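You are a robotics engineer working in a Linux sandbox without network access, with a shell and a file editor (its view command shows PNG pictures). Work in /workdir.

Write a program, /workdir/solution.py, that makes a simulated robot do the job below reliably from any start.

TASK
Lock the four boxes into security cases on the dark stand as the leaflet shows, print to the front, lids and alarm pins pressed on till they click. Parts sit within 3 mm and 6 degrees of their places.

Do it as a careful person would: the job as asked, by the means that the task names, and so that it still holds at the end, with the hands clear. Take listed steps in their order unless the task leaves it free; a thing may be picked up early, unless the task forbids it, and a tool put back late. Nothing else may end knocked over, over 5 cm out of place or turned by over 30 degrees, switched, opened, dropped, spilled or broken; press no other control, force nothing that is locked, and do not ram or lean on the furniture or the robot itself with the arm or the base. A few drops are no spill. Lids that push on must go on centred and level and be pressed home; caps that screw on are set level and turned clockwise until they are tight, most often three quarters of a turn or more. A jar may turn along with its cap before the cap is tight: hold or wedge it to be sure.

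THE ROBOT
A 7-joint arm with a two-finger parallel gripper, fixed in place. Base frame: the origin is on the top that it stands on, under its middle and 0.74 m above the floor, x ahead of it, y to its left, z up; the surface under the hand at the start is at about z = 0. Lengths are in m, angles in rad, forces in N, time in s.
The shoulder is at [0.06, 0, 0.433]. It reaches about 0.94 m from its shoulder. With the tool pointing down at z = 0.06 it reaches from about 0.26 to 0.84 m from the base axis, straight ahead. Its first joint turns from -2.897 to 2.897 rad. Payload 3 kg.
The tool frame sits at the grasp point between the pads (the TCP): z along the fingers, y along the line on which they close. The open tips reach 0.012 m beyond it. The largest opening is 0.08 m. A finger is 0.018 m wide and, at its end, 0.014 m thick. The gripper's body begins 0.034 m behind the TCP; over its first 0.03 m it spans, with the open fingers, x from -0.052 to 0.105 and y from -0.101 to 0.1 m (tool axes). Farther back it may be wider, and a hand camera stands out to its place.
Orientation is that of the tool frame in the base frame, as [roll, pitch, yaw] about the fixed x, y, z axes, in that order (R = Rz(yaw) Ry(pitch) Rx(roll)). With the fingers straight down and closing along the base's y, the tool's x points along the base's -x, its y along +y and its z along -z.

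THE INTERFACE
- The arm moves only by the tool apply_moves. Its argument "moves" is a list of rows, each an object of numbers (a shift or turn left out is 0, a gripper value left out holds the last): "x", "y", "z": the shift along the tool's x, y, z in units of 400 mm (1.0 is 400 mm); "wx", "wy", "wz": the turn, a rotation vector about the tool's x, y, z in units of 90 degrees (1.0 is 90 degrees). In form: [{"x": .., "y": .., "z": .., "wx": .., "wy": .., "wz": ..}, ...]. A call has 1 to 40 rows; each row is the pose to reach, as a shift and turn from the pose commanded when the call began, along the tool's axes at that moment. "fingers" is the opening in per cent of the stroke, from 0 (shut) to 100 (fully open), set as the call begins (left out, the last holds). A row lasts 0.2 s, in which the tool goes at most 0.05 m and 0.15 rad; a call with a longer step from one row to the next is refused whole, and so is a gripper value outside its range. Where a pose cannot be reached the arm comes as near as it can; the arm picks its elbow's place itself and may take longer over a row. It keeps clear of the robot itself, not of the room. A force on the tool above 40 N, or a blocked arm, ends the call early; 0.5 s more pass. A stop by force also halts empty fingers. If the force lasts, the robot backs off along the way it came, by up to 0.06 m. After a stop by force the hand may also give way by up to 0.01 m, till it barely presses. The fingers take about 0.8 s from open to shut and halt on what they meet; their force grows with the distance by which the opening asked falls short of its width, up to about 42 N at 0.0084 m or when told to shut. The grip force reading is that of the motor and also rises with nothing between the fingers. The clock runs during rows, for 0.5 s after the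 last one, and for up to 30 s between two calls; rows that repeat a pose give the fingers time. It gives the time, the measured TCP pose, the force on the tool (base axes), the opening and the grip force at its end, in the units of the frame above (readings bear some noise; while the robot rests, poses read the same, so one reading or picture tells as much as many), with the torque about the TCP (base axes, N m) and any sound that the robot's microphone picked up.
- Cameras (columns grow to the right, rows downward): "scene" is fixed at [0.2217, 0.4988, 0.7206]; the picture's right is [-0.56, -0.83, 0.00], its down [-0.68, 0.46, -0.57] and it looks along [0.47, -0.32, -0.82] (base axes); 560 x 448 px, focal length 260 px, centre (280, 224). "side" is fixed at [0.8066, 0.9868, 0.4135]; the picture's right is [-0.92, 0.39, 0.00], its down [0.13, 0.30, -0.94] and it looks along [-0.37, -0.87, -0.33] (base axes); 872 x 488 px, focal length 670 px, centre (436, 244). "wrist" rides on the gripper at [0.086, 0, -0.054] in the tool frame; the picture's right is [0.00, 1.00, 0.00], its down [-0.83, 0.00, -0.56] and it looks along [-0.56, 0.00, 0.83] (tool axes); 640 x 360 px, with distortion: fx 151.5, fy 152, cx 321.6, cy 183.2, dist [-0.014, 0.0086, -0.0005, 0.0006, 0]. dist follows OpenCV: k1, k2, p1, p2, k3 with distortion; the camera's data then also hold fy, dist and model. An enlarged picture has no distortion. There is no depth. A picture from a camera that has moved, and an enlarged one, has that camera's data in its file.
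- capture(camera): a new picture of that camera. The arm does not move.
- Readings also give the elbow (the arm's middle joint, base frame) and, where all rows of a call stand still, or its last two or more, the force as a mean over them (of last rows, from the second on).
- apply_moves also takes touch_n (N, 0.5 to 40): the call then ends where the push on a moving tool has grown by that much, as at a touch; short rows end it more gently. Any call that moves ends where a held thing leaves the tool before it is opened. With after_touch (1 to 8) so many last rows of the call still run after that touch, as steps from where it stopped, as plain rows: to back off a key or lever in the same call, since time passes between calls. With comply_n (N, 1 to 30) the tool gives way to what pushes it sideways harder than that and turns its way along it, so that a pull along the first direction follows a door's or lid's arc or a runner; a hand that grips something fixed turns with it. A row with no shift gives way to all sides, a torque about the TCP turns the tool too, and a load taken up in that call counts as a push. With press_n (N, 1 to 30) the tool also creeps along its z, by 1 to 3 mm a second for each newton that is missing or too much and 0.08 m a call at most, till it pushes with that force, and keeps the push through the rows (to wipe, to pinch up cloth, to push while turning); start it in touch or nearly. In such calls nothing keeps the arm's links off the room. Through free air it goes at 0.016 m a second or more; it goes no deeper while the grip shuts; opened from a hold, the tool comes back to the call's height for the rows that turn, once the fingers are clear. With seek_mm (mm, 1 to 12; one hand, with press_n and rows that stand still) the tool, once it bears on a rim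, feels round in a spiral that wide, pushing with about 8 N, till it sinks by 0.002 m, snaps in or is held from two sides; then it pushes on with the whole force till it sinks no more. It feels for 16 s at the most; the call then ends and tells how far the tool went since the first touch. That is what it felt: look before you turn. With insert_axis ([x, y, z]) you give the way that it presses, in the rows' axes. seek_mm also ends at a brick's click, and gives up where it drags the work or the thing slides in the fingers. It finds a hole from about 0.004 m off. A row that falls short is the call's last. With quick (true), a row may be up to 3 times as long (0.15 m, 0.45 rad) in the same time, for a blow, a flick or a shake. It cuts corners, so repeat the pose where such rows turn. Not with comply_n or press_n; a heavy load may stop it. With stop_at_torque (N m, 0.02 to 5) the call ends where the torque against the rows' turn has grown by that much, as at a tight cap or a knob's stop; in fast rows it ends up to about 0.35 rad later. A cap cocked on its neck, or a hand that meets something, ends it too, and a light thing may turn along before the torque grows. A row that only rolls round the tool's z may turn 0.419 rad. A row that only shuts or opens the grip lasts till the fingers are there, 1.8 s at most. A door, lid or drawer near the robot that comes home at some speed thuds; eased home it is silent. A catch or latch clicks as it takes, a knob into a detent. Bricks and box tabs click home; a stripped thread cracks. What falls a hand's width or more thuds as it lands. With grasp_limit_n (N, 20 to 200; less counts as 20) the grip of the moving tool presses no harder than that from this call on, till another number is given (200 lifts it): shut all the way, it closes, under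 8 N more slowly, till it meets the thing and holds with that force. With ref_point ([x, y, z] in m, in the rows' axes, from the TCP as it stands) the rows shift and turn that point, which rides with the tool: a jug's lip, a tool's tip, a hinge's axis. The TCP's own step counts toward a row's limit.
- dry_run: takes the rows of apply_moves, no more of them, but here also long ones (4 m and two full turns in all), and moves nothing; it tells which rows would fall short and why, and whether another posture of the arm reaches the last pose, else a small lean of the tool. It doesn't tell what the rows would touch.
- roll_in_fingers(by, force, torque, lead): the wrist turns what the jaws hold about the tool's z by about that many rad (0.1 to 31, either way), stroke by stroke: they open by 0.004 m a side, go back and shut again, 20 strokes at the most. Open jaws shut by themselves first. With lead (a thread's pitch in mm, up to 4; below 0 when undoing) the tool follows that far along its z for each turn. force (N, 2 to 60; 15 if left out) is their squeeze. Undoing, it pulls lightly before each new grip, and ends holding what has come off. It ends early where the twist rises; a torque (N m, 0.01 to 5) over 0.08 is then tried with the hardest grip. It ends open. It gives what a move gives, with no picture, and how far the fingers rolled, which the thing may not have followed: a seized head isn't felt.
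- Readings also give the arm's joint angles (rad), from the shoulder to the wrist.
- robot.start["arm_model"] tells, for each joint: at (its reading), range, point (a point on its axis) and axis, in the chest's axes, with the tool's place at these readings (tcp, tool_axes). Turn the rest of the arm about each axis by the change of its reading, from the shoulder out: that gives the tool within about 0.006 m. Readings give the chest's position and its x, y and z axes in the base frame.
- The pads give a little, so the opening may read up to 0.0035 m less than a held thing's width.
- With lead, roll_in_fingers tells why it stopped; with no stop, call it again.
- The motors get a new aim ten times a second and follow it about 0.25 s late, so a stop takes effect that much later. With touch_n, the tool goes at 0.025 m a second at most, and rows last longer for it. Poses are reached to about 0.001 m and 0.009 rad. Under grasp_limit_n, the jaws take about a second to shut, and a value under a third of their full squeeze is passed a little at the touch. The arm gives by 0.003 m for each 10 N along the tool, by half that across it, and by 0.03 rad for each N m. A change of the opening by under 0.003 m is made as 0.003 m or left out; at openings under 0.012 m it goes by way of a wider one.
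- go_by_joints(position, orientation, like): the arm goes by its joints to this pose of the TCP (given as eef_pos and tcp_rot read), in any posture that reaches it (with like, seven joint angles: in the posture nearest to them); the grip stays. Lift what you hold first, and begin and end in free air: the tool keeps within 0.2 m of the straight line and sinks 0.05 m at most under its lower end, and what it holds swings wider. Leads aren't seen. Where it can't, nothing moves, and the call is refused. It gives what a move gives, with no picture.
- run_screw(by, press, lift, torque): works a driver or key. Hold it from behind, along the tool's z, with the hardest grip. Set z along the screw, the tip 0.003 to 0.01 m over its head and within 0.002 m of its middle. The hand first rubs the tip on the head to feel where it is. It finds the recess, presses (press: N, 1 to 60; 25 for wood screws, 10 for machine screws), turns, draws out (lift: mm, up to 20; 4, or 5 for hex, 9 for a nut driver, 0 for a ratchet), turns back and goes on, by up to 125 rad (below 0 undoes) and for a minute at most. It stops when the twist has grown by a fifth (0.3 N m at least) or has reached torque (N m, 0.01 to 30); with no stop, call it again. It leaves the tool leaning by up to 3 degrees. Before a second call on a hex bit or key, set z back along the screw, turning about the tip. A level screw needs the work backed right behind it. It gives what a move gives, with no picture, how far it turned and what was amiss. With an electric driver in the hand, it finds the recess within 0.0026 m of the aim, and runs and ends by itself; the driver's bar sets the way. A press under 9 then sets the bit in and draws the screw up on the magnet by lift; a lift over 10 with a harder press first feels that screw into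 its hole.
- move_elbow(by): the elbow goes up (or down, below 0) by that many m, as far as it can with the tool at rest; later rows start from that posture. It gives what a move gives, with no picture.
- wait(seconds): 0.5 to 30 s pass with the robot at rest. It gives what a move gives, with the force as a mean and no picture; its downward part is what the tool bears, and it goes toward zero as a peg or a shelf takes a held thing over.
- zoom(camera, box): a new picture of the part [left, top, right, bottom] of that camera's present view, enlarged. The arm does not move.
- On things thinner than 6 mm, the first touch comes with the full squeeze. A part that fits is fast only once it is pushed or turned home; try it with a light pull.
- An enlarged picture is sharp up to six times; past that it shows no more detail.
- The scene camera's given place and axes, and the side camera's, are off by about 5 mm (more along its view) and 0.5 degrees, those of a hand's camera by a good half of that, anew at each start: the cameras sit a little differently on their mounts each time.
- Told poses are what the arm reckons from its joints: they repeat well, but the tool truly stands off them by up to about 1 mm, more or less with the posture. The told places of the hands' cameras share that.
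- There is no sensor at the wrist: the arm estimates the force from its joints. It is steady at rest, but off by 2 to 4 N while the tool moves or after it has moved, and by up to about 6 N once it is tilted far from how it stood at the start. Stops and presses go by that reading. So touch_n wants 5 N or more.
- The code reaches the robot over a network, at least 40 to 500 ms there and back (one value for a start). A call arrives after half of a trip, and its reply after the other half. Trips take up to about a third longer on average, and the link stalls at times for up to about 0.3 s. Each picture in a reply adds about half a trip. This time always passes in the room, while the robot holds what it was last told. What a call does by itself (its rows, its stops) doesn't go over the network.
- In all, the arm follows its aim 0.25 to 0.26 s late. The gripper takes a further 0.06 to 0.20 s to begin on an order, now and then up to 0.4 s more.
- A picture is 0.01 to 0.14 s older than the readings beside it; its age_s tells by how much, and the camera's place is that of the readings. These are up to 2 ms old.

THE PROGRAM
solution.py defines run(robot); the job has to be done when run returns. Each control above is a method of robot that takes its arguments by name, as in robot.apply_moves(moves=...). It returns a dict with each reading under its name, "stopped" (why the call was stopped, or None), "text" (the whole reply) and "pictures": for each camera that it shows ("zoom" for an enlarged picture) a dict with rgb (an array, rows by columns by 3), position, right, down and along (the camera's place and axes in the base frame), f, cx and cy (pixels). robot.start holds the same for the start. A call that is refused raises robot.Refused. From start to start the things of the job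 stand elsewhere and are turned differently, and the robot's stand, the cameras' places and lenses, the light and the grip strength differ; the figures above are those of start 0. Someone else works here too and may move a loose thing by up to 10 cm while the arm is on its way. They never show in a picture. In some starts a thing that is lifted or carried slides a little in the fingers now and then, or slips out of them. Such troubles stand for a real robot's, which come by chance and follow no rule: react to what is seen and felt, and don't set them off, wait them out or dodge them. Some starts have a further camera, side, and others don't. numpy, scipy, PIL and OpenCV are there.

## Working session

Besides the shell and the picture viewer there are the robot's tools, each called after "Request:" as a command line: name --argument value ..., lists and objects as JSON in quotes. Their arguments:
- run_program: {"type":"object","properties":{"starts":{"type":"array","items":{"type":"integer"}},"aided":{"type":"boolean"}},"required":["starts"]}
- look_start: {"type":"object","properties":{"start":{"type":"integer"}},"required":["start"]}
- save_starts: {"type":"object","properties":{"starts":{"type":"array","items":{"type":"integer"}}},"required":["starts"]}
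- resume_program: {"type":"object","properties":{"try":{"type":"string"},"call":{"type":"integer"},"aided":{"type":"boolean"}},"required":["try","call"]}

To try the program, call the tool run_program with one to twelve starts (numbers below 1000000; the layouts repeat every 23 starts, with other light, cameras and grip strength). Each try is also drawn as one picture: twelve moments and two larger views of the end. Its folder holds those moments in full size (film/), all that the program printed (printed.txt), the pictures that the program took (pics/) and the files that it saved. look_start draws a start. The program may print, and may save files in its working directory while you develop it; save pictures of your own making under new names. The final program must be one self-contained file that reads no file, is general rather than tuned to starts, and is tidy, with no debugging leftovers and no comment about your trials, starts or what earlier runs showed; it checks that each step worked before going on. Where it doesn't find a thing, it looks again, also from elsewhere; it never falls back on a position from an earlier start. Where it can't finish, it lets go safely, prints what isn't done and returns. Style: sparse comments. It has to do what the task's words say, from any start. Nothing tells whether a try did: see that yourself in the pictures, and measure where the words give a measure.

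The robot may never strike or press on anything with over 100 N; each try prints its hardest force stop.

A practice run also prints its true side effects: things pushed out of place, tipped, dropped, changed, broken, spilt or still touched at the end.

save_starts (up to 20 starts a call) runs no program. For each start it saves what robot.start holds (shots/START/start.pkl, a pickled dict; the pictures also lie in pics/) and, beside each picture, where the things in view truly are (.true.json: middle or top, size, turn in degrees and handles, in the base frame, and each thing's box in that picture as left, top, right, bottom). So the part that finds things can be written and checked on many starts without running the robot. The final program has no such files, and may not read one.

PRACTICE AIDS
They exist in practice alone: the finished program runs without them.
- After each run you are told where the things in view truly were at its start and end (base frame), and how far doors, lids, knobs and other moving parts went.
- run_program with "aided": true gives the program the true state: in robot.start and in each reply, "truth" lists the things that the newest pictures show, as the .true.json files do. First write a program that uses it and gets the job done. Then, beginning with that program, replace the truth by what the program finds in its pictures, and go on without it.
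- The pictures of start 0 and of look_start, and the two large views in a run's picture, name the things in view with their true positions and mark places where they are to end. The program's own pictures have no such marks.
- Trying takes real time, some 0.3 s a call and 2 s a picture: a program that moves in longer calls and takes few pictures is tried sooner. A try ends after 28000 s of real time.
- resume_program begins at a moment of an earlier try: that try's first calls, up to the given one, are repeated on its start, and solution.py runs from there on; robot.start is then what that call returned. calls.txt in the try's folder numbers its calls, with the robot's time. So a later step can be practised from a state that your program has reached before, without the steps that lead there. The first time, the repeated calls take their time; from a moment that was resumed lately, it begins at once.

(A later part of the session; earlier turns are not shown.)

```bash
cd /workdir; cat src/p8_scene.py src/p9_job.py
```

```text
# ---------------------------------------------------------------- what is where

# How far a thing may be from where it is thought to be: shifts and turns in its own axes, or the tool's.
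STANDING = (.007, .007, .0008, .004, .004, .1)
LYING = (.004, .004, .002, .02, .02, .06)
FIRM = (.0022, .0012, .0022, .004, .004, .004)
SLID = (.009, .0012, .009, .012, .03, .012)
SEATED = (.002, .002, .001, .004, .004, .03)
SNUG = (.002, .002, .0015, .015, .015, .03)
PLACED = (.003, .003, .008, .05, .05, .05)
RESTING = (.007, .007, .0015, .002, .002, .014)
ROUGH = (.012, .012, .004, .01, .01, .08)
LEAFLET_PLACE = np.array([.1, .1, 0])
FAINT, SEEN, SURE = .34, .5, .62


def square(centre, half, height=0):
    return np.array([(centre[0] + x, centre[1] + y, height) for x in (-half, 0, half) for y in (-half, 0, half)])


class Scene:
    """The things on the table and the cameras that see them."""

    def __init__(self, robot, arm):
        self.robot, self.arm, self.things, self.correction = robot, arm, [], np.eye(4)
        self.furniture = Blocks.join([TABLE, PLATE, CEILING])
        self.mount = inv(arm.T) @ View(robot.start['pictures']['wrist']).T

    def add(self, kind, T, seat=None):
        self.things.append(Thing(kind, T, seat))
        return self.things[-1]

    def shift(self, thing, T):
        change = T @ inv(thing.T)
        for other in self.family(thing):
            other.T = change @ other.T

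    def lose(self, part):
        for thing in self.family(part):
            thing.lost, thing.fitted, thing.seat = True, False, None

    def known(self, *without):
        return [t for t in self.things if t not in without and not t.lost]

    def room(self, *without):
        return Blocks.join([self.furniture] + [t.kind.hull.at(t.T) for t in self.known(*without)])

    def hiders(self, view, *without):
        return Blocks.join([view.hand] + [t.kind.solids.at(t.T) for t in self.known(*without)])

    def family(self, root):
        return [t for t in self.things if t.within(root)]

    def group(self, root):
        return Kind.group([(t.kind, inv(root.T) @ t.T) for t in self.family(root)])

    def corners(self, things):
        return np.concatenate([t.kind.hull.at(t.T).corners() for t in things])

    def fence(self, roots):
        """Puts the wall, with the brackets of its shelf, behind these things and behind the hand."""
        middle = frame(np.mean([t.T[:3, 3] for t in roots], 0), np.angle(sum(np.exp(1j * yaw_of(t.T)) for t in roots)) * Z)
        ahead = np.r_[[t.T[:3, 3] + .22 * middle[:3, 1] for t in roots], HAND.at(self.arm.T).corners()]
        self.wall = middle @ frame((place(inv(middle), ahead)[:, 1].max() + .03) * Y)
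        self.furniture = Blocks.join([TABLE, PLATE, CEILING, WALLS.at(self.wall)])

    def bench(self, step):
        """Points all over the part of the table that the job takes up."""
        return place(self.wall, np.array([(x, y, 0) for x in np.arange(-.5, .501, step) for y in np.arange(-.1, -.65, -step)]))

    def free_spots(self):
        """A few bare places on the table, in easy reach."""
        spots, standing = self.bench(.02), Blocks.join([MOUNT] + [t.kind.hull.at(t.T) for t in self.known()])
        space = np.min([standing.distances(spots + z * Z).min(1) for z in (.005, .06, .12, .2)], 0)
        cost = (2 * squeeze(space, .035, .13) + (np.linalg.norm(spots - SHOULDER * X, axis=1) / .15 - 3.1) ** 2
                + np.linalg.norm(spots - self.stand.T[:3, 3], axis=1))
        chosen = []
        while len(chosen) < 3 and np.isfinite(cost.min()):
            chosen.append(spots[cost.argmin()])
            cost[np.linalg.norm(spots - chosen[-1], axis=1) < .1] = np.inf
        return chosen

    def look(self, points, margin=.012):
        """An enlarged picture of these points from the hand camera."""
        arm, lens = self.arm, self.robot.start['pictures']['wrist']
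        size = np.array(lens['rgb'].shape[1::-1])
        local = place(inv(arm.T @ self.mount), points.reshape(-1, 3))
        depth = np.maximum(local[:, 2:], .02)
        uv = (lens['cx'], lens['cy']) + lens['f'] * local[:, :2] / depth
        low, high = (uv - lens['f'] * margin / depth).min(0).clip(0, size), (uv + lens['f'] * margin / depth).max(0).clip(0, size)
        half = np.maximum((high - low) / 2, size / 8)
        centre = ((low + high) / 2).clip(half, size - half)
        reply = self.robot.zoom(camera='wrist', box=np.r_[centre - half, centre + half].tolist())
        return View(reply['pictures']['zoom'], self.correction, Blocks.join([fingers(arm.width), HAND_FRONT]).at(arm.T))

    def look_at(self, thing):
        return self.look(self.corners([thing]))

    def go_and_see(self, points, room, earlier=(), facing=0 * Z):
        """Takes the hand camera to where it sees these points from near by, and from another side than the earlier views."""
        options, middle, hiders = [], (points.min(0) + points.max(0)) / 2, self.room()
        for yaw, tilt, distance in itertools.product(np.arange(12) * np.pi / 6, np.arange(-.9, .6, .24), (.16, .22, .3, .4, .5, .6)):
            T = frame(turn=yaw * Z) @ frame(turn=(np.pi + tilt) * Y)
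            T[:3, 3] = middle - place(T @ self.mount, distance * unit(Z - .2 * Y))
            camera = T @ self.mount
            local, side = place(inv(camera), points), unit(camera[:3, 3] - middle)
            slope = local[:, :2] / np.maximum(local[:, 2:], 1e-3)
            missed = (np.abs(slope[:, 0]) > 1.5) | (slope[:, 1] < -1.1) | (slope[:, 1] > .35) | hiders.hide(camera[:3, 3], points + .003 * Z)
            repeated = sum(6 * max(side @ unit(v.T[:3, 3] - middle) - .8, 0) + .4 * max(1.6 - apart(v.T, camera)[1], 0) for v in earlier)
            options.append((T, 6 * missed.mean() + 2 * distance - side[2] - 2 * abs(side @ facing) + repeated))
        T, cost = map(np.array, zip(*options))
        extra, q = best_posture(T[:, None], room)
        cost += .5 * extra + squeeze(Blocks.join([HAND, fingers(STROKE)]).at(T).gap(room), .025, .04)
        cost += .08 * np.nan_to_num(np.abs(q[:, 0] - self.arm.q)).max(1)
        for k in cost.argsort()[:min(np.isfinite(cost).sum(), 3)]:
            with contextlib.suppress(NoWay):
                return self.arm.travel(T[k], q[k, 0], 0, room)
        raise NoWay('no place to look from')

    def accept(self, thing, T, score):
        """Takes a fit over if it is good enough; the more it surprises, the better it has to be."""
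        corners = thing.kind.hull.corners()
        moved = np.linalg.norm(place(T, corners) - place(thing.T, corners), axis=1).mean()
        if good := score > np.interp(moved, (.0025, .008), (FAINT, SEEN)):
            self.shift(thing, T)
        return good

    def find(self, view, thing, spread=STANDING):
        """Brings a thing's pose up to date if the view shows it about where it was."""
        pivot = thing.T
        if thing.T[2, 2] < .995:
            spread, pivot = LYING, frame(thing.middle())
        elif thing.kind is PIN:
            spread = (*spread[:5], 1e-3)
        hiders = self.hiders(view, thing).near(np.linspace(view.T[:3, 3], thing.T[:3, 3], 6), .16)
        return self.accept(thing, *locate(view, thing.kind, thing.T, spread, hiders, pivot))

    def find_held(self, view, part, trust):
        """The same for the part in the fingers: it counts as unmoved unless another pose fits better by the trust."""
        kind, tool, expected = part.kind, self.arm.T, part.T
        clues = Clues(view, kind, self.known(part))
        hiders = clues.hiders.near(np.linspace(view.T[:3, 3], expected[:3, 3], 6), .16)
        leans = tool @ frame(turn=np.outer(np.arange(-.25, .26, .05), Y)) @ inv(tool) @ expected
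        fits = [locate(view, kind, expected, FIRM, hiders, tool)] + [locate(view, kind, T, SLID, hiders, tool) for T in leans]
        merits = [score - .3 * apart(T, expected)[1] + (2 * clues.contrast(kind, T) if kind.patches else 0) for T, score in fits]
        T, score = fits[np.argmax(merits + trust * np.eye(len(fits))[0])]
        if kind.patches:
            # A box's distance shows poorly, but what slides in the fingers goes down rather than sideways.
            pad = place(inv(expected) @ tool, .004 * Z)
            ray, shift = unit(place(T, pad) - view.T[:3, 3]), place(T, pad) - place(expected, pad)
            T = frame(ray * np.clip(-shift[:2] @ ray[:2] / (ray[:2] @ ray[:2] + .04), -.0045, .002)) @ T
        return self.accept(part, T, score)

    def align(self, views, root):
        """The same for a thing and all that sits in it, taken as one piece."""
        group, family = self.group(root), self.family(root)
        T, score = max((locate(v, group, root.T, RESTING, self.hiders(v, *family)) for v in views), key=lambda f: f[1])
        if score > SEEN and len(views) > 1:
            sightings = [s for v in views if (s := Sighting(v, group, T, self.hiders(v, *family))).share]
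            x = adjust(sightings, lambda x: [T @ frame(x[:3], x[3:])] * len(sightings), np.array(RESTING) / 2, np.zeros(6))
            T = T @ frame(x[:3], x[3:])
        return self.accept(root, T, score)

    def calibrate(self, views):
        """Finds how the hand camera sits on its mount, from the fingers and from views of the level stand."""
        marks, tool, nothing, far = finger_marks(self.arm.width), self.arm.T, Blocks.of(), views[-1]
        near = self.look(place(tool, marks.edges))
        pads = locate(near, marks, tool, (.008, .008, .008, .001, .001, .001), nothing)[0]
        first = inv(near.T) @ tool @ inv(pads) @ near.T
        seen = locate(far, STAND, self.stand.T, (.016, .016, .012, .02, .02, .06), self.hiders(far, self.stand))[0]
        level = far.T @ first @ inv(far.T) @ seen
        level = frame(level[:3, 3] * (1, 1, 0), yaw_of(level) * Z)
        sightings = [Sighting(near, marks, pads, nothing)] + [Sighting(v, STAND, seen, self.hiders(v, self.stand)) for v in views]
        if not all(s.share for s in sightings):
            return False

        def poses(x):
            undo, stand = inv(frame(x[:3], x[3:6])), level @ frame(x[6:9], x[9:12])
            placed = [tool, *frame(x[12:].reshape(-1, 3)) @ stand]
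            return [s.view.T @ undo @ inv(s.view.T) @ T for s, T in zip(sightings, placed)]

        sigma = np.array([.004] * 3 + [.007] * 3 + [.005, .005, .0007, .0007, .0007, .02] + [.0004] * 3 * len(views))
        x = adjust(sightings, poses, sigma, np.r_[first[:3, 3], 0 * sigma[3:]], (9, 7, 5, 3, 2, 1.5, 1.5))
        if min(s.score(T) for s, T in zip(sightings, poses(x))) < SEEN:
            return False
        change = frame(x[:3], x[3:6])
        self.correction, self.stand.T = self.correction @ change, level @ frame(x[6:9], x[9:12])
        for view in views:
            view.T = view.T @ change
        return True

    def seek(self, root, views, centre, radius, swing=np.pi, least=SEEN):
        """Searches the views for a thing together with what sits in it; gives how well it was seen."""
        if root.kind is LEAFLET:
            front = self.trays['lid tray'].T
            centre, radius, yaws = place(front, LEAFLET_PLACE), .13, yaw_of(front) + np.arange(-.3, .31, .06)
        else:
            yaws = yaw_of(root.T) + np.arange(-swing, swing, .087)
        group, fits = self.group(root), [(root.T, 0)]
        for view in views:
            for T in search(view, group, centre * (1, 1, 0), radius, yaws):
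                T, score = locate(view, group, T, ROUGH, view.hand)
                if group.hull.at(T).gap(MOUNT) > -.015:
                    fits.append((T, score * min(2 * Sighting(view, group, T, view.hand).share, 1) ** .5))

        def backing(T, score):
            """A fit counts for more where other views agree with it."""
            return score + sum(max(s - .3, 0) for S, s in fits if S is not T and (np.array(apart(S, T)) < (.03, .1)).all())

        T, score = max(fits, key=lambda fit: backing(*fit))
        # The leaflet's four straight sides fit by chance more easily than the other things' edges.
        score -= .2 * (root.kind is LEAFLET)
        if score > least:
            self.shift(root, frame(T[:3, 3] * (1, 1, 0), yaw_of(T) * Z))
        return score

    def spot(self, root, views, centre, radius):
        """Whether the views show a thing anywhere; a faint find is looked at again, enlarged."""
        score = self.seek(root, views, centre, radius, least=FAINT)
        if FAINT < score < SURE:
            return self.seek(root, [self.look(self.corners(self.family(root)), .04)], root.T[:3, 3], .04) > SEEN
        return score >= SURE

    def survey(self):
        """Finds the stand, the trays with their parts and the leaflet, and calibrates the hand camera."""
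        arm, layer = self.arm, TABLE.at(frame(.27 * Z))
        self.stand, self.leaflet, self.trays = self.add(STAND, np.eye(4)), self.add(LEAFLET, np.eye(4)), {}
        for kind in TRAYS:
            self.trays[kind.name] = tray = self.add(kind, np.eye(4))
            for part, spot in kind.parts:
                self.add(part, frame(spot), tray)
        arm.rise(max(.32 - arm.T[2, 3], .001))
        missing = roots = [self.stand, *self.trays.values()]
        views = [View(p) for p in self.robot.start['pictures'].values()]
        spots = np.array([(x, y, 0) for x in np.arange(-.3, .9, .05) for y in np.arange(-.9, .91, .05)])
        spots = spots[(np.linalg.norm(spots, axis=1) < .9) & (MOUNT.distances(spots).min(1) > .08)]
        centre, radius = .15 * X, .84
        while missing := [t for t in missing if not self.spot(t, views, centre, radius)]:
            if found := [t for t in roots if t not in missing]:
                self.fence(found)
            spots = spots[[all(np.linalg.norm(spot - t.T[:3, 3]) > .17 for t in found) for spot in spots]]
            if not len(spots):
                raise Trouble('not found: ' + ', '.join(t.kind.name for t in missing))
            centre, radius = spots[np.linalg.norm(spots - (found[0].T if found else arm.T)[:3, 3], axis=1).argmin()], .4
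            spots, views = spots[np.linalg.norm(spots - centre, axis=1) > .17], []
            with contextlib.suppress(NoWay):
                self.go_and_see(square(centre, .22), Blocks.join([self.furniture, layer]))
                views = [self.look(square(centre, .22), .1)]
        self.fence(roots)
        aloft = Blocks.join([self.furniture, layer])
        tried, good, self.leaflet.T = [], [], self.trays['lid tray'].T @ frame(LEAFLET_PLACE)
        while len(good) < 2 and len(tried) < 5:
            self.go_and_see(self.corners(self.known(self.leaflet) if good else [self.stand]), aloft, tried)
            tried.append(self.look(self.corners([self.stand]), .05))
            if self.seek(self.stand, tried[-1:], self.stand.T[:3, 3], .12) > SEEN and self.calibrate(good + tried[-1:]):
                good.append(tried[-1])
        if not good:
            raise Trouble('the stand is not seen well')
        self.review(aloft, tried[-1:])

    def review(self, room, views=()):
< truncated lines 264-497 >
...st)), key=lambda p: p.cost)[:4]:
                later = Thing(kind, plan.step.home())
                later.stray = True
                onward = min((row[0].cost for row in self.imagine([part], [later], steps, 4)), default=0) if steps else 0
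                options.append((.5 + plan.cost + min(onward, 6 + rank) + rank, plan))
            if any(cost < 3 + rank for cost, _ in options):
                break
        cost, plan = min(options, key=lambda o: o[0], default=(np.inf, None))
        if not np.isfinite(cost):
            part.troubles += 3
            raise Trouble(f'no grip on the {kind.name}')
        return plan

    def imagine(self, gone, come, steps, most):
        """The plans for the first thing that would come, were the others there too and some things gone."""
        things = self.scene.things
        self.scene.things = [t for t in things if t not in gone] + come
        table = self.plans(come[:1], steps, most)
        self.scene.things = things
        return table

    def make_way(self, blockers):
        """Sets aside, on the emptied side of the case tray, the wide lids that the tall cases would leave no room to take."""
        scene, kind = self.scene, LIDS['wide']
        tray, cases = scene.trays['case tray'], [t for t in scene.things if t.kind is blockers[0].kind and not t.fitted]
        steps = [Step(kind, t, frame(HALVES['wide'][2] * Z), PLUG, True) for t in scene.things if t.kind is CASES['wide'] and t.fitted]
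        spots = [Step(kind, tray, frame((x, -.035, .016 + PLUG), yaw * Z)) for x in (.1, .04, -.02, -.08) for yaw in (np.pi / 2, -np.pi / 2)]

        def later(lid, T, most):
            come = [Thing(kind, T)] + [Thing(b.kind, b.home()) for b in blockers]
            return max((row[0].cost for row in self.imagine([lid] + cases, come, steps, most)), default=0)

        for lid in self.loose(kind):
            if lid.seat is not tray and later(lid, lid.T, .8) > .8:
                free = [s for s in spots if kind.hull.at(s.home()).gap(scene.room(lid, tray)) > .005]
                for most in (.6, np.inf) if free else ():
                    for plan in sorted((row[0] for row in self.plans([lid], free, most)), key=lambda p: p.cost):
                        if plan.cost < most and later(lid, plan.step.home(), most) < most:
                            return plan
                if lid.stray:
                    return self.regrasp(lid, steps)
        return None

    def pull_out(self):
        """If a pin's place is too near the robot's trunk for the hand, a plan that slides the empty stand out a little."""
        scene, stand = self.scene, self.scene.stand
        holes = np.array([(x + HALVES[size][0] + HOLE_OUT, y, 0) for size, y in ROWS.items() for x in COLUMNS])

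        def lack(T):
            return (.155 - np.linalg.norm((place(T, holes) - SHOULDER)[..., :2], axis=-1).min(-1)).clip(0)

        if lack(stand.T) < .012 or stand.troubles > 2 or len(scene.family(stand)) > 1:
            return None
        x, y, turn = np.reshape(np.meshgrid(*[np.linspace(-1, 1, 11)] * 3), (3, -1, 1))
        goals = stand.T @ frame(.03 * (x * X + y * Y), .15 * turn * Z)
        gaps = STAND.hull.at(goals).gap(Blocks.join([t.kind.hull.at(t.T) for t in scene.known(stand)]))
        cost = 300 * lack(goals) + squeeze(gaps, .005, .015) + np.where(x * x + y * y < 1.3, x * x + y * y + turn * turn, np.inf)[:, 0] / 2
        grips, step = Grips.sliding(), Step(STAND, None, goals[cost.argmin()])
        plan = Plan(stand, step, grips, *[grips.rate(T, HOVER, scene.room(stand), np.inf) for T in (stand.T, step.home())])
        return plan if np.isfinite(cost.min() + plan.cost) else None

    def way_down(self, plan, held, q):
        """A plan that sets down the part that is in the hand."""
        part, room = plan.part, self.scene.room(plan.part)
        grip = Grips(part.kind, [(inv(held), plan.width, 0)], .012)
        take = np.zeros(1), [part.T @ inv(held)], q[None]
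        for up in part.kind.rests:
            plans = [Plan(part, s, grip, take, grip.rate(s.home(), s.depth + HOVER, room, np.inf)) for s in self.perches(part, up)]
            if plans and np.isfinite((best := min(plans, key=lambda p: p.cost)).cost):
                return best
        raise Trouble(f'no place to set the {part.kind.name} down')


class Job:
    def __init__(self, robot):
        self.arm = Arm(robot)
        self.scene = Scene(robot, self.arm)
        self.planner = Planner(self.scene)
        self.plan = self.held = None
        self.doubt, self.snags = False, 0

    def approach(self, part, grip, q, opening):
        """Takes the hand over a part and looks at it once more; gives the tool's pose at the part."""
        arm, scene = self.arm, self.scene
        arm.travel(part.T @ grip, q, HOVER, scene.room())
        if apart(arm.T, part.T @ grip)[0] > HOVER + .05:
            arm.glide(raised(part.T @ grip, HOVER + .02), opening)
        if arm.width < opening - .003:
            arm.grip(opening)
        if not scene.find(scene.look_at(part), part):
            raise Trouble(f'the {part.kind.name} is not where it was')
        return part.T @ grip

    def grasp(self, plan):
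        """Shuts the fingers on a thing; false, with the hand drawn back, if they miss it."""
        arm, part = self.arm, plan.part
        tool = self.approach(part, plan.grip, plan.q_take, plan.opening)
        way = unit(Z - tool[2, 1] * tool[:3, 1])
        arm.glide(frame((.02 + .01 * part.stray) * way) @ tool, plan.opening)
        if abs(arm.width - plan.opening) > .003:
            arm.grip(plan.opening)
        if arm.feel(tool, .005, 9) or apart(arm.T, tool)[0] < .0025:
            arm.grip(0)
            if -.004 < arm.width - plan.width < .003:
                return True
            arm.grip(plan.opening)
        arm.rise(.03, way)
        return False

    def pick(self, plan):
        if not self.grasp(plan):
            self.scene.lose(plan.part)
            raise Trouble(f'the fingers missed the {plan.part.kind.name}')
        self.held, self.arm.least_width = plan.held, max(plan.width - .006, plan.width / 3)
        plan.part.seat, self.snags = None, 0

    def slide(self, plan):
        """Draws the stand over the table; where it ends is seen afterwards."""
        arm, stand = self.arm, plan.part
        self.plan, self.doubt = plan, True
        stand.troubles += 1
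        if self.grasp(plan):
            if arm.follow(steady(arm.aim, plan.step.home() @ plan.grip, .0015)):
                stand.T = plan.step.home()
            arm.grip(plan.opening)

    def sight_in(self, plan, trust):
        """Sees how the part lies in the fingers and where its seat is; gives the tool's pose that joins them."""
        arm, scene, part, step = self.arm, self.scene, plan.part, plan.step
        part.T = arm.T @ self.held
        view = scene.look(np.concatenate([place(part.T, part.kind.edges), place(step.home(), part.kind.edges)]), .02)
        if not scene.find_held(view, part, trust) and step.final:
            raise Trouble(f'the {part.kind.name} is not seen in the fingers')
        self.held = inv(arm.T) @ part.T
        if step.seat and not scene.align([view], step.seat.root()):
            raise Trouble(f'the {step.seat.kind.name} is not where it was')
        if step.seat and step.seat.kind.zones:
            scene.find(view, step.seat, SEATED)
        return step.release() @ plan.spin @ inv(self.held)

    def press(self, tool, clicks):
        """Pushes harder and harder, by aiming beyond the tool's pose at home, till one more click is heard."""
        arm = self.arm
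        for beyond in (.005, .0075, .0105):
            if arm.clicks > clicks or not arm.follow(steady(arm.aim, raised(tool, -beyond), .003)):
                break
        arm.follow(steady(arm.aim, raised(tool, .001), .005))

    def lower(self, tool, step):
        """Lowers the held part into its seat, short of the last push; false if it catches at the mouth."""
        arm, entry = self.arm, step.entry
        above, inside = raised(tool, entry + .004), raised(tool, entry - .004 if entry else -.002)
        arm.glide(raised(tool, entry + .016))
        load = arm.force[2]
        free = arm.follow(steady(arm.aim, above, .005) + steady(above, inside, .002), touch_n=8)
        free = free and not (step.slide and arm.force[2] > load + 3.5)
        if free and entry > PLUG:
            free = arm.feel(raised(tool, .002 * step.press), .005, 16 if step.press else 10)
        # A part that is well in is not pulled back, for it could take its seat along.
        return free or not entry or entry - (arm.T - tool)[2, 3] > min(.45 * entry, .015)

    def put(self, plan):
        arm, scene, part, step = self.arm, self.scene, plan.part, plan.step
        entry, tool = step.entry, step.release() @ plan.spin @ inv(self.held)
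        arm.travel(tool, plan.q_put, entry + .02, scene.room(part), part.kind.hull.at(self.held))
        if apart(arm.T, tool)[0] > entry + .045:
            arm.glide(raised(tool, entry + .025))
        clicks = arm.clicks
        for along, across in NUDGES:
            tool = self.sight_in(plan, 0 if along or across else .05)
            tool[:3, 3] += along * unit(np.cross(tool[:3, 1], Z)) + across * tool[:3, 1]
            if self.lower(tool, step):
                break
            arm.glide(raised(tool, entry + .02))
        else:
            raise Trouble(f'the {part.kind.name} does not go in')
        if step.press and apart(arm.T, tool)[0] < .006:
            self.press(tool, clicks)
        arm.grip(plan.opening)
        part.T, part.seat, part.stray, self.held = step.home(), step.seat, step.home()[2, 2] < .9, None
        part.fitted = step.press and arm.clicks > clicks
        arm.rise(HOVER)
        if not (part.fitted or step.press and part.kind is PIN):
            self.check(part, step)

    def check(self, part, step):
        """Looks whether the part that was let go is in its place."""
        scene, view = self.scene, self.scene.look_at(part)
        if not (any(scene.find(view, part, spread) and step.holds(part) for spread in (SNUG, PLACED)) if step.final else scene.find(view, part)):
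            scene.lose(part)
            raise Trouble(f'the {part.kind.name} did not end in its place')
        if step.final and not step.press:
            part.T, part.fitted = step.home(), True

    def push_home(self, part, step):
        """Presses a lid or pin that lies in its place with the shut fingertips."""
        arm, pushes = self.arm, Grips.pressing(part.kind)
        part.T = step.home()
        rating = pushes.rate(part.T, HOVER, self.scene.room(part), np.inf)
        self.plan = plan = Plan(part, step, pushes, rating, rating)
        if not np.isfinite(plan.cost):
            raise Trouble(f'no room to press the {part.kind.name}')
        arm.grip(0)
        arm.travel(part.T @ plan.grip, plan.q_take, HOVER, self.scene.room())
        tool, clicks = part.T @ plan.grip, arm.clicks
        arm.glide(raised(tool, step.depth + .004))
        if arm.feel(raised(tool, .002), .003, 16) or apart(arm.T, tool)[0] < .005:
            self.press(tool, clicks)
        arm.rise(HOVER)
        if arm.clicks == clicks:
            raise Trouble(f'the {part.kind.name} does not click')

    def set_down(self):
        """Frees the hand: at a fit place if that works, else by letting go at the first touch below."""
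        self.snags += 1
        if self.snags > 2:
            return self.let_go()
        self.plan = self.planner.way_down(self.plan, self.held, self.arm.q)
        self.put(self.plan)

    def let_go(self):
        arm, part = self.arm, self.plan.part
        arm.feel(raised(arm.aim, -arm.aim[2, 3]), .005, 6)
        arm.grip(self.plan.opening)
        part.T, self.held = arm.T @ self.held, None
        self.scene.lose(part)

    def advance(self):
        """Does the next thing; false when nothing is left that can be done."""
        scene, planner = self.scene, self.planner
        if self.held is not None:
            self.set_down()
        elif lost := next((t for t in scene.things if t.lost and t.troubles < PATIENCE), None):
            if not scene.track_down(lost):
                lost.troubles += 4
                print(f'the {lost.kind.name} is not found')
        elif self.doubt:
            self.doubt = False
            scene.review(scene.go_aloft())
        elif plan := planner.pull_out():
            self.slide(plan)
        elif steps := next((s for kind in ORDER if planner.loose(kind) and (s := planner.open_steps(kind))), None):
            for part, step in itertools.product(planner.loose(steps[0].kind), steps):
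                if step.holds(part):
                    if step.press:
                        self.push_home(part, step)
                    part.T, part.seat, part.fitted, part.stray = step.home(), step.seat, True, False
                    return True
            self.plan = planner.choose(steps)
            self.plan.part.troubles += not self.plan.step.final
            self.pick(self.plan)
            self.put(self.plan)
        else:
            return False
        return True

    def recover(self):
        """Takes stock after a step that did not work."""
        arm, least = self.arm, self.arm.least_width
        arm.least_width, self.doubt = -1, True
        arm.follow([arm.aim])
        slipped = self.held is not None and arm.width <= least
        if self.plan:
            self.plan.part.troubles += 1
            self.plan.part.bad_grips += [self.plan.choice] * (not slipped)
        if self.held is not None:
            self.plan.part.T, arm.least_width = arm.T @ self.held, -1 if slipped else least
        if slipped:
            part, step, self.held = self.plan.part, self.plan.step, None
            if step.guides(part):
                part.T, part.seat = step.home(), step.seat
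            else:
                self.scene.lose(part)

    def work(self):
        self.scene.survey()
        for _ in range(150):
            try:
                if not self.advance():
                    return
            except Trouble as trouble:
                print(trouble)
                self.recover()

    def stand_clear(self):
        """Lets go of anything still held, as low down as it can, and takes the hand up."""
        self.arm.least_width = -1
        if self.held is not None:
            self.let_go()
        self.arm.rise(.1)

    def undone(self):
        counts = {kind.name: (4 if kind is PIN else 2) - sum(t.kind is kind and t.fitted for t in self.scene.things) for kind in ORDER}
        return ', '.join(f'{count} x {name}' for name, count in counts.items() if count)


def run(robot):
    job = Job(robot)
    for stage in (job.work, job.stand_clear):
        try:
            stage()
        except (Trouble, robot.Refused) as trouble:
            print(trouble)
    print(f'Not in place: {job.undone()}.' if job.undone() else 'All four boxes are locked in their cases.')
```

```bash
cd /workdir; sed -n 258,345p src/p8_scene.py; sed -n 1,155p src/p9_job.py
```

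```text
                good.append(tried[-1])
        if not good:
            raise Trouble('the stand is not seen well')
        self.review(aloft, tried[-1:])

    def review(self, room, views=()):
        """Looks at everything again, from other sides if need be; parts that are not in their places count as lost."""
        views, todo = list(views), self.known()
        for attempt in range(3):
            if attempt or not views:
                self.go_and_see(self.corners([t for t in todo if t.kind is not LEAFLET] or todo), room, views)
            for root in [t for t in self.known() if t.seat is None and any(u.within(t) for u in todo)]:
                family = self.family(root)
                view = self.look(self.corners(family), .1 if root.kind is LEAFLET else .03)
                if root in todo and not root.kind.zones:
                    if self.seek(root, [view], root.T[:3, 3], .03, .2) < SURE:
                        reach, swing = (.25, np.pi) if attempt and root.kind in TRAYS and len(family) > 2 else (.13, .8)
                        if self.seek(root, [self.look(self.corners(family), reach)], root.T[:3, 3], reach, swing) < SEEN:
                            continue
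                        view = self.look(self.corners(family), .03)
                    todo.remove(root)
                todo = [t for t in todo if not (t in family and (t.fitted or self.find(view, t)))]
            views.append(view)
            if not todo:
                break
        for thing in todo:
            if thing.kind.zones and not thing.fitted:
                self.lose(thing)

    def height(self, centre, reach):
        corners = self.corners(self.known(self.leaflet))
        return corners[np.linalg.norm((corners - centre)[:, :2], axis=1) < reach, 2].max(initial=0)

    def go_aloft(self):
        """Lifts the hand; gives the room with a layer over the table for things whose places are in doubt."""
        arm, hand = self.arm, Blocks.join([HAND, fingers(self.arm.width)])
        layer = max(self.height(0, 2) + .025, .135)
        arm.rise(max(layer + .03 - hand.at(arm.T).corners()[:, 2].min(), .002))
        return Blocks.join([self.room(), TABLE.at(frame(min(layer, hand.at(arm.T).corners()[:, 2].min() - .02) * Z))])

    def track_down(self, part):
        """Searches for a lost part round the place where it last was, and then farther out."""
        last, found = part.middle() * (1, 1, 0), []
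        around = sorted(self.bench(.25), key=lambda c: np.linalg.norm(c - last))
        for centre in [last] + [c for c in around if MOUNT.distances(c).min() > .075][:8]:
            with contextlib.suppress(NoWay):
                found += self.search_round(part, centre, self.go_aloft())
            if any(score > .55 for _, score in found):
                break
        T, score = max(found, key=lambda f: f[1], default=(None, 0))
        if score < .4:
            return False
        part.T, part.lost, part.stray = T, False, True
        return True

    def search_round(self, part, centre, room, radius=.19):
        """Poses, with their scores, in which a lost part seems to lie: low down first, then on top of things."""
        kind, views, found = part.kind, [], []
        for _ in range(3):
            self.go_and_see(square(centre, .11, .02), room, views)
            views.append(self.look(square(centre, .14, .02), .04))
        for root in [self.stand, *self.trays.values()]:
            if np.linalg.norm(root.T[:3, 3] - centre) < radius + .13:
                self.align(views, root)
        clues, top = [Clues(v, kind, self.known()) for v in views], self.height(centre, radius)
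        solids = Blocks.join([TABLE, MOUNT] + [t.kind.solids.at(t.T) for t in self.known()])
        for ceiling in (.045, top + .008)[:1 + int(top > .04)]:
            T, score = hunt(clues, kind, solids, centre, radius, ceiling, [])
            if score > .4:
                found.append(self.confirm(kind, T, clues, room, solids))
                if found[-1][1] > .55:
                    break
        return found

    def confirm(self, kind, T, earlier, room, solids):
        """Looks at a likely pose from close by; at a box from more sides, till its print is plain."""
        views, plain = [], True
        while len(views) < 2 or not plain and len(views) < 5:
            points = kind.hull.at(T).corners()
            self.go_and_see(points, room, views, T[:3, 1] * bool(kind.patches and views))
            views.append(self.look(points, .03))
            if len(views) > 1:
                clues = [Clues(v, kind, self.known()) for v in views]
                T, _ = hunt(earlier + clues, kind, solids, points.mean(0), .05, max(points[:, 2].min(), 0) + .015, [T])
                _, score = credit(clues, kind, T)
                if kind.patches and score > .4:
                    T, plain = right_way_up(clues, kind, T)
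        return T, score


# ---------------------------------------------------------------- the job

HOVER, LIFT, PATIENCE = .04, .07, 12
ORDER = (CASES['wide'], CASES['tall'], BOXES['tall'], BOXES['wide'], LIDS['wide'], LIDS['tall'], PIN)
NUDGES = ((0, 0), (.0015, 0), (-.0015, 0), (.003, 0), (-.003, 0), (0, .0012), (0, -.0012))


class Step:
    """Where a part is to go: its pose in its seat (or on the table), and how deep it goes in.

    A final step is one that the leaflet shows; the others only set a part down for a while.
    """

    def __init__(self, kind, seat, spot, depth=0, final=False):
        self.kind, self.seat, self.spot, self.depth, self.final = kind, seat, spot, depth, final
        self.press = final and kind in (PIN, *LIDS.values())
        # The fingers do not fit into a case, so a box slides the last of its way.
        self.slide = .0225 if final and kind in BOXES.values() else 0
        self.entry = depth - self.slide

    def home(self):
        return self.seat.T @ self.spot if self.seat else self.spot

    def release(self):
        return raised(self.home(), self.slide)

    def guides(self, part):
        """Whether the part has gone in far enough to fall into place."""
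        D = inv(self.home()) @ part.T
        return self.final and np.linalg.norm(D[:2, 3]) < .004 and D[2, 3] < self.depth - .004

    def holds(self, part):
        """Whether the part is in this place, or lacks only the last push."""
        D = inv(self.home()) @ part.T
        return (np.linalg.norm(D[:2, 3]) < .004 and abs(D[2, 3]) < (self.depth + .002 if self.press else .005 if self.slide else .0035)
                and np.arccos(min(D[2, 2], 1)) < (.14 if self.press else .06) and (self.kind is PIN or abs(yaw_of(D)) < .1))


class Plan:
    """The cheapest grip for taking a part to a step, given the ratings of all grips at both ends."""

    def __init__(self, part, step, grips, take, put, skew=np.eye(4)):
        total = grips.cost + take[0] + put[0] + .1 * np.fmax(np.abs(take[2] - put[2]).max(1) - 1.5, 0)
        total += sum(np.abs(grips.T - T)[:, :3, :3].max((1, 2)) < .2 for T in part.bad_grips)
        g = total.argmin()
        self.choice = grips.T[g]
        self.part, self.step, self.cost, self.width, self.opening = part, step, total[g], grips.width[g], grips.opening[g]
        self.grip, self.q_take, self.q_put = inv(part.T) @ take[1][g], take[2][g], put[2][g]
        self.tightness = put[0][g] if np.isfinite(self.cost) else -1
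        self.held = inv(take[1][g]) @ skew @ part.T
        self.spin = inv(step.release()) @ put[1][g] @ self.held


class Planner:
    """Decides which part goes where next, and by which grip."""

    def __init__(self, scene):
        self.scene, self.grips = scene, {kind: Grips.holding(kind) for kind in ORDER}

    def loose(self, kind):
        return [t for t in self.scene.known() if t.kind is kind and not t.fitted and t.troubles < PATIENCE]

    def steps(self, kind):
        """The places for the parts of a kind, as far as the steps before them are done."""
        def fitted(wanted):
            return [t for t in self.scene.things if t.kind is wanted and t.fitted]

        if kind is PIN:
            return [Step(kind, lid, frame((a + HOLE_OUT, 0, CAP)), SHANK, True) for size, (a, _, _) in HALVES.items() for lid in fitted(LIDS[size])]
        size = kind.name.split()[0]
        if kind is CASES[size]:
            return [Step(kind, self.scene.stand, frame((x, ROWS[size], POCKET_FLOOR)), STAND_TOP - POCKET_FLOOR, True) for x in COLUMNS]
        if kind is BOXES[size]:
            return [Step(kind, case, frame(FLOOR * Z), HALVES[size][2] - FLOOR, True) for case in fitted(CASES[size])]
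        return [Step(kind, box.seat, frame(HALVES[size][2] * Z), PLUG, True) for box in fitted(BOXES[size])]

    def open_steps(self, kind):
        placed = [t.T for t in self.scene.things if t.kind is kind and t.fitted]
        return [s for s in self.steps(kind) if all(apart(T, s.home())[0] > .03 for T in placed)]

    def plans(self, parts, steps, most):
        grips, scene = self.grips[steps[0].kind], self.scene
        takes = [grips.rate(p.T, LIFT, scene.room(p), most) for p in parts]
        room = scene.room(*[p for p in parts if p.stray])
        puts = [grips.rate(s.release(), max(s.entry + .025, HOVER), room, most) for s in steps]
        return [[Plan(p, s, grips, take, put) for p, take in zip(parts, takes)] for s, put in zip(steps, puts)]

    def share_out(self, parts, steps):
        """Pairs parts with like steps, and gives the plan for the tightest place, which is best done first."""
        n = min(len(parts), len(steps))
        pairings = [list(zip(rows, columns)) for rows in itertools.combinations(range(len(steps)), n)
                    for columns in itertools.permutations(range(len(parts)), n)]
        for most in (.4, 1.4, np.inf):
            table = self.plans(parts, steps, most)
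            best = min(([table[i][j] for i, j in pairs] for pairs in pairings), key=lambda plans: sum(min(p.cost, 100) ** 2 for p in plans))
            if max(p.cost for p in best) < most + .4:
                break
        return max(best, key=lambda p: p.tightness)

    def choose(self, steps):
        """The next move toward these like steps. Parts that have strayed come first, by way of the table if need be."""
        kind, stand = steps[0].kind, self.scene.stand
        for part in (p for other in ORDER if other is not kind for p in self.loose(other) if p.stray):
            if Blocks.of((-.14, .14, -.085, .085, 0, .2)).at(stand.T).gap(part.kind.hull.at(part.T)) < 0:
                return self.regrasp(part)
        parts = self.loose(kind)
        if stray := next((p for p in parts if p.stray), None):
            plan = self.share_out([stray], steps)
            return plan if plan.cost < 2.5 else self.regrasp(stray, steps, plan)
        if kind is CASES['tall'] and (plan := self.make_way(steps)):
            return plan
        plan = self.share_out(parts, steps)
        return plan if np.isfinite(plan.cost) else self.regrasp(min(parts, key=lambda p: p.troubles), steps)

    def perches(self, part, up):
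        """Places to set a part down with that side up: on the table, or a pin in its rack."""
        scene, kind, steps = self.scene, part.kind, []
        if kind is PIN and up[2] > .5:
            tray = scene.trays['box tray']
            steps = [Step(PIN, tray, frame(spot), SHANK) for other, spot in tray.kind.parts if other is PIN]
            return [s for s in steps if all(apart(t.T, s.home())[0] > .02 for t in scene.known(part))]
        for spot, yaw in itertools.product(scene.free_spots(), np.arange(8) * np.pi / 4):
            T = frame(turn=(yaw + yaw_of(scene.stand.T)) * Z) @ upright(up)
            corners = kind.hull.at(T).corners()
            T[:3, 3] = spot - np.r_[(corners.min(0) + corners.max(0))[:2] / 2, corners[:, 2].min()]
            steps.append(Step(kind, None, T))
        standing = Blocks.join([MOUNT] + [t.kind.hull.at(t.T) for t in scene.known(part)])
        return [s for s in steps if kind.hull.at(s.home()).gap(standing) > .012]

    def reach_for(self, part, room):
        """Rates the grips on a part. One that lies too far out is gripped askew, and turns as the fingers shut."""
        middle = part.middle()
        for angle in (0, .08, .16, .24):
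            skew = frame(middle + .03 * angle * Z, angle * unit(np.cross(middle - SHOULDER, Z))) @ frame(-middle)
            take = self.grips[part.kind].rate(skew @ part.T, LIFT, room, np.inf)
            if np.isfinite(take[0]).any():
                break
        return take, skew

    def regrasp(self, part, steps=(), direct=None):
        """A plan that sets a part down so that it is easier to take to these steps, unless the direct plan is as good."""
        kind, grips, room = part.kind, self.grips[part.kind], self.scene.room(part)
        take, skew = self.reach_for(part, room)
        options = [(direct.cost, direct)] if direct else []
        # Last of all, a part that cannot be turned where it lies is taken to an easier place as it is.
        present = max(np.r_[np.eye(3), -np.eye(3)], key=lambda up: up @ part.T[2, :3])
        for rank, up in enumerate([*kind.rests] + [present] * all(rest @ present < .5 for rest in kind.rests)):
            plans = [Plan(part, s, grips, take, grips.rate(s.home(), s.depth + HOVER, room, np.inf, take[0], 50), skew)
                     for s in self.perches(part, up)]
            for plan in sorted((p for p in plans if np.isfinite(p.cost)), key=lambda p: p.cost)[:4]:
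                later = Thing(kind, plan.step.home())
                later.stray = True
                onward = min((row[0].cost for row in self.imagine([part], [later], steps, 4)), default=0) if steps else 0
```

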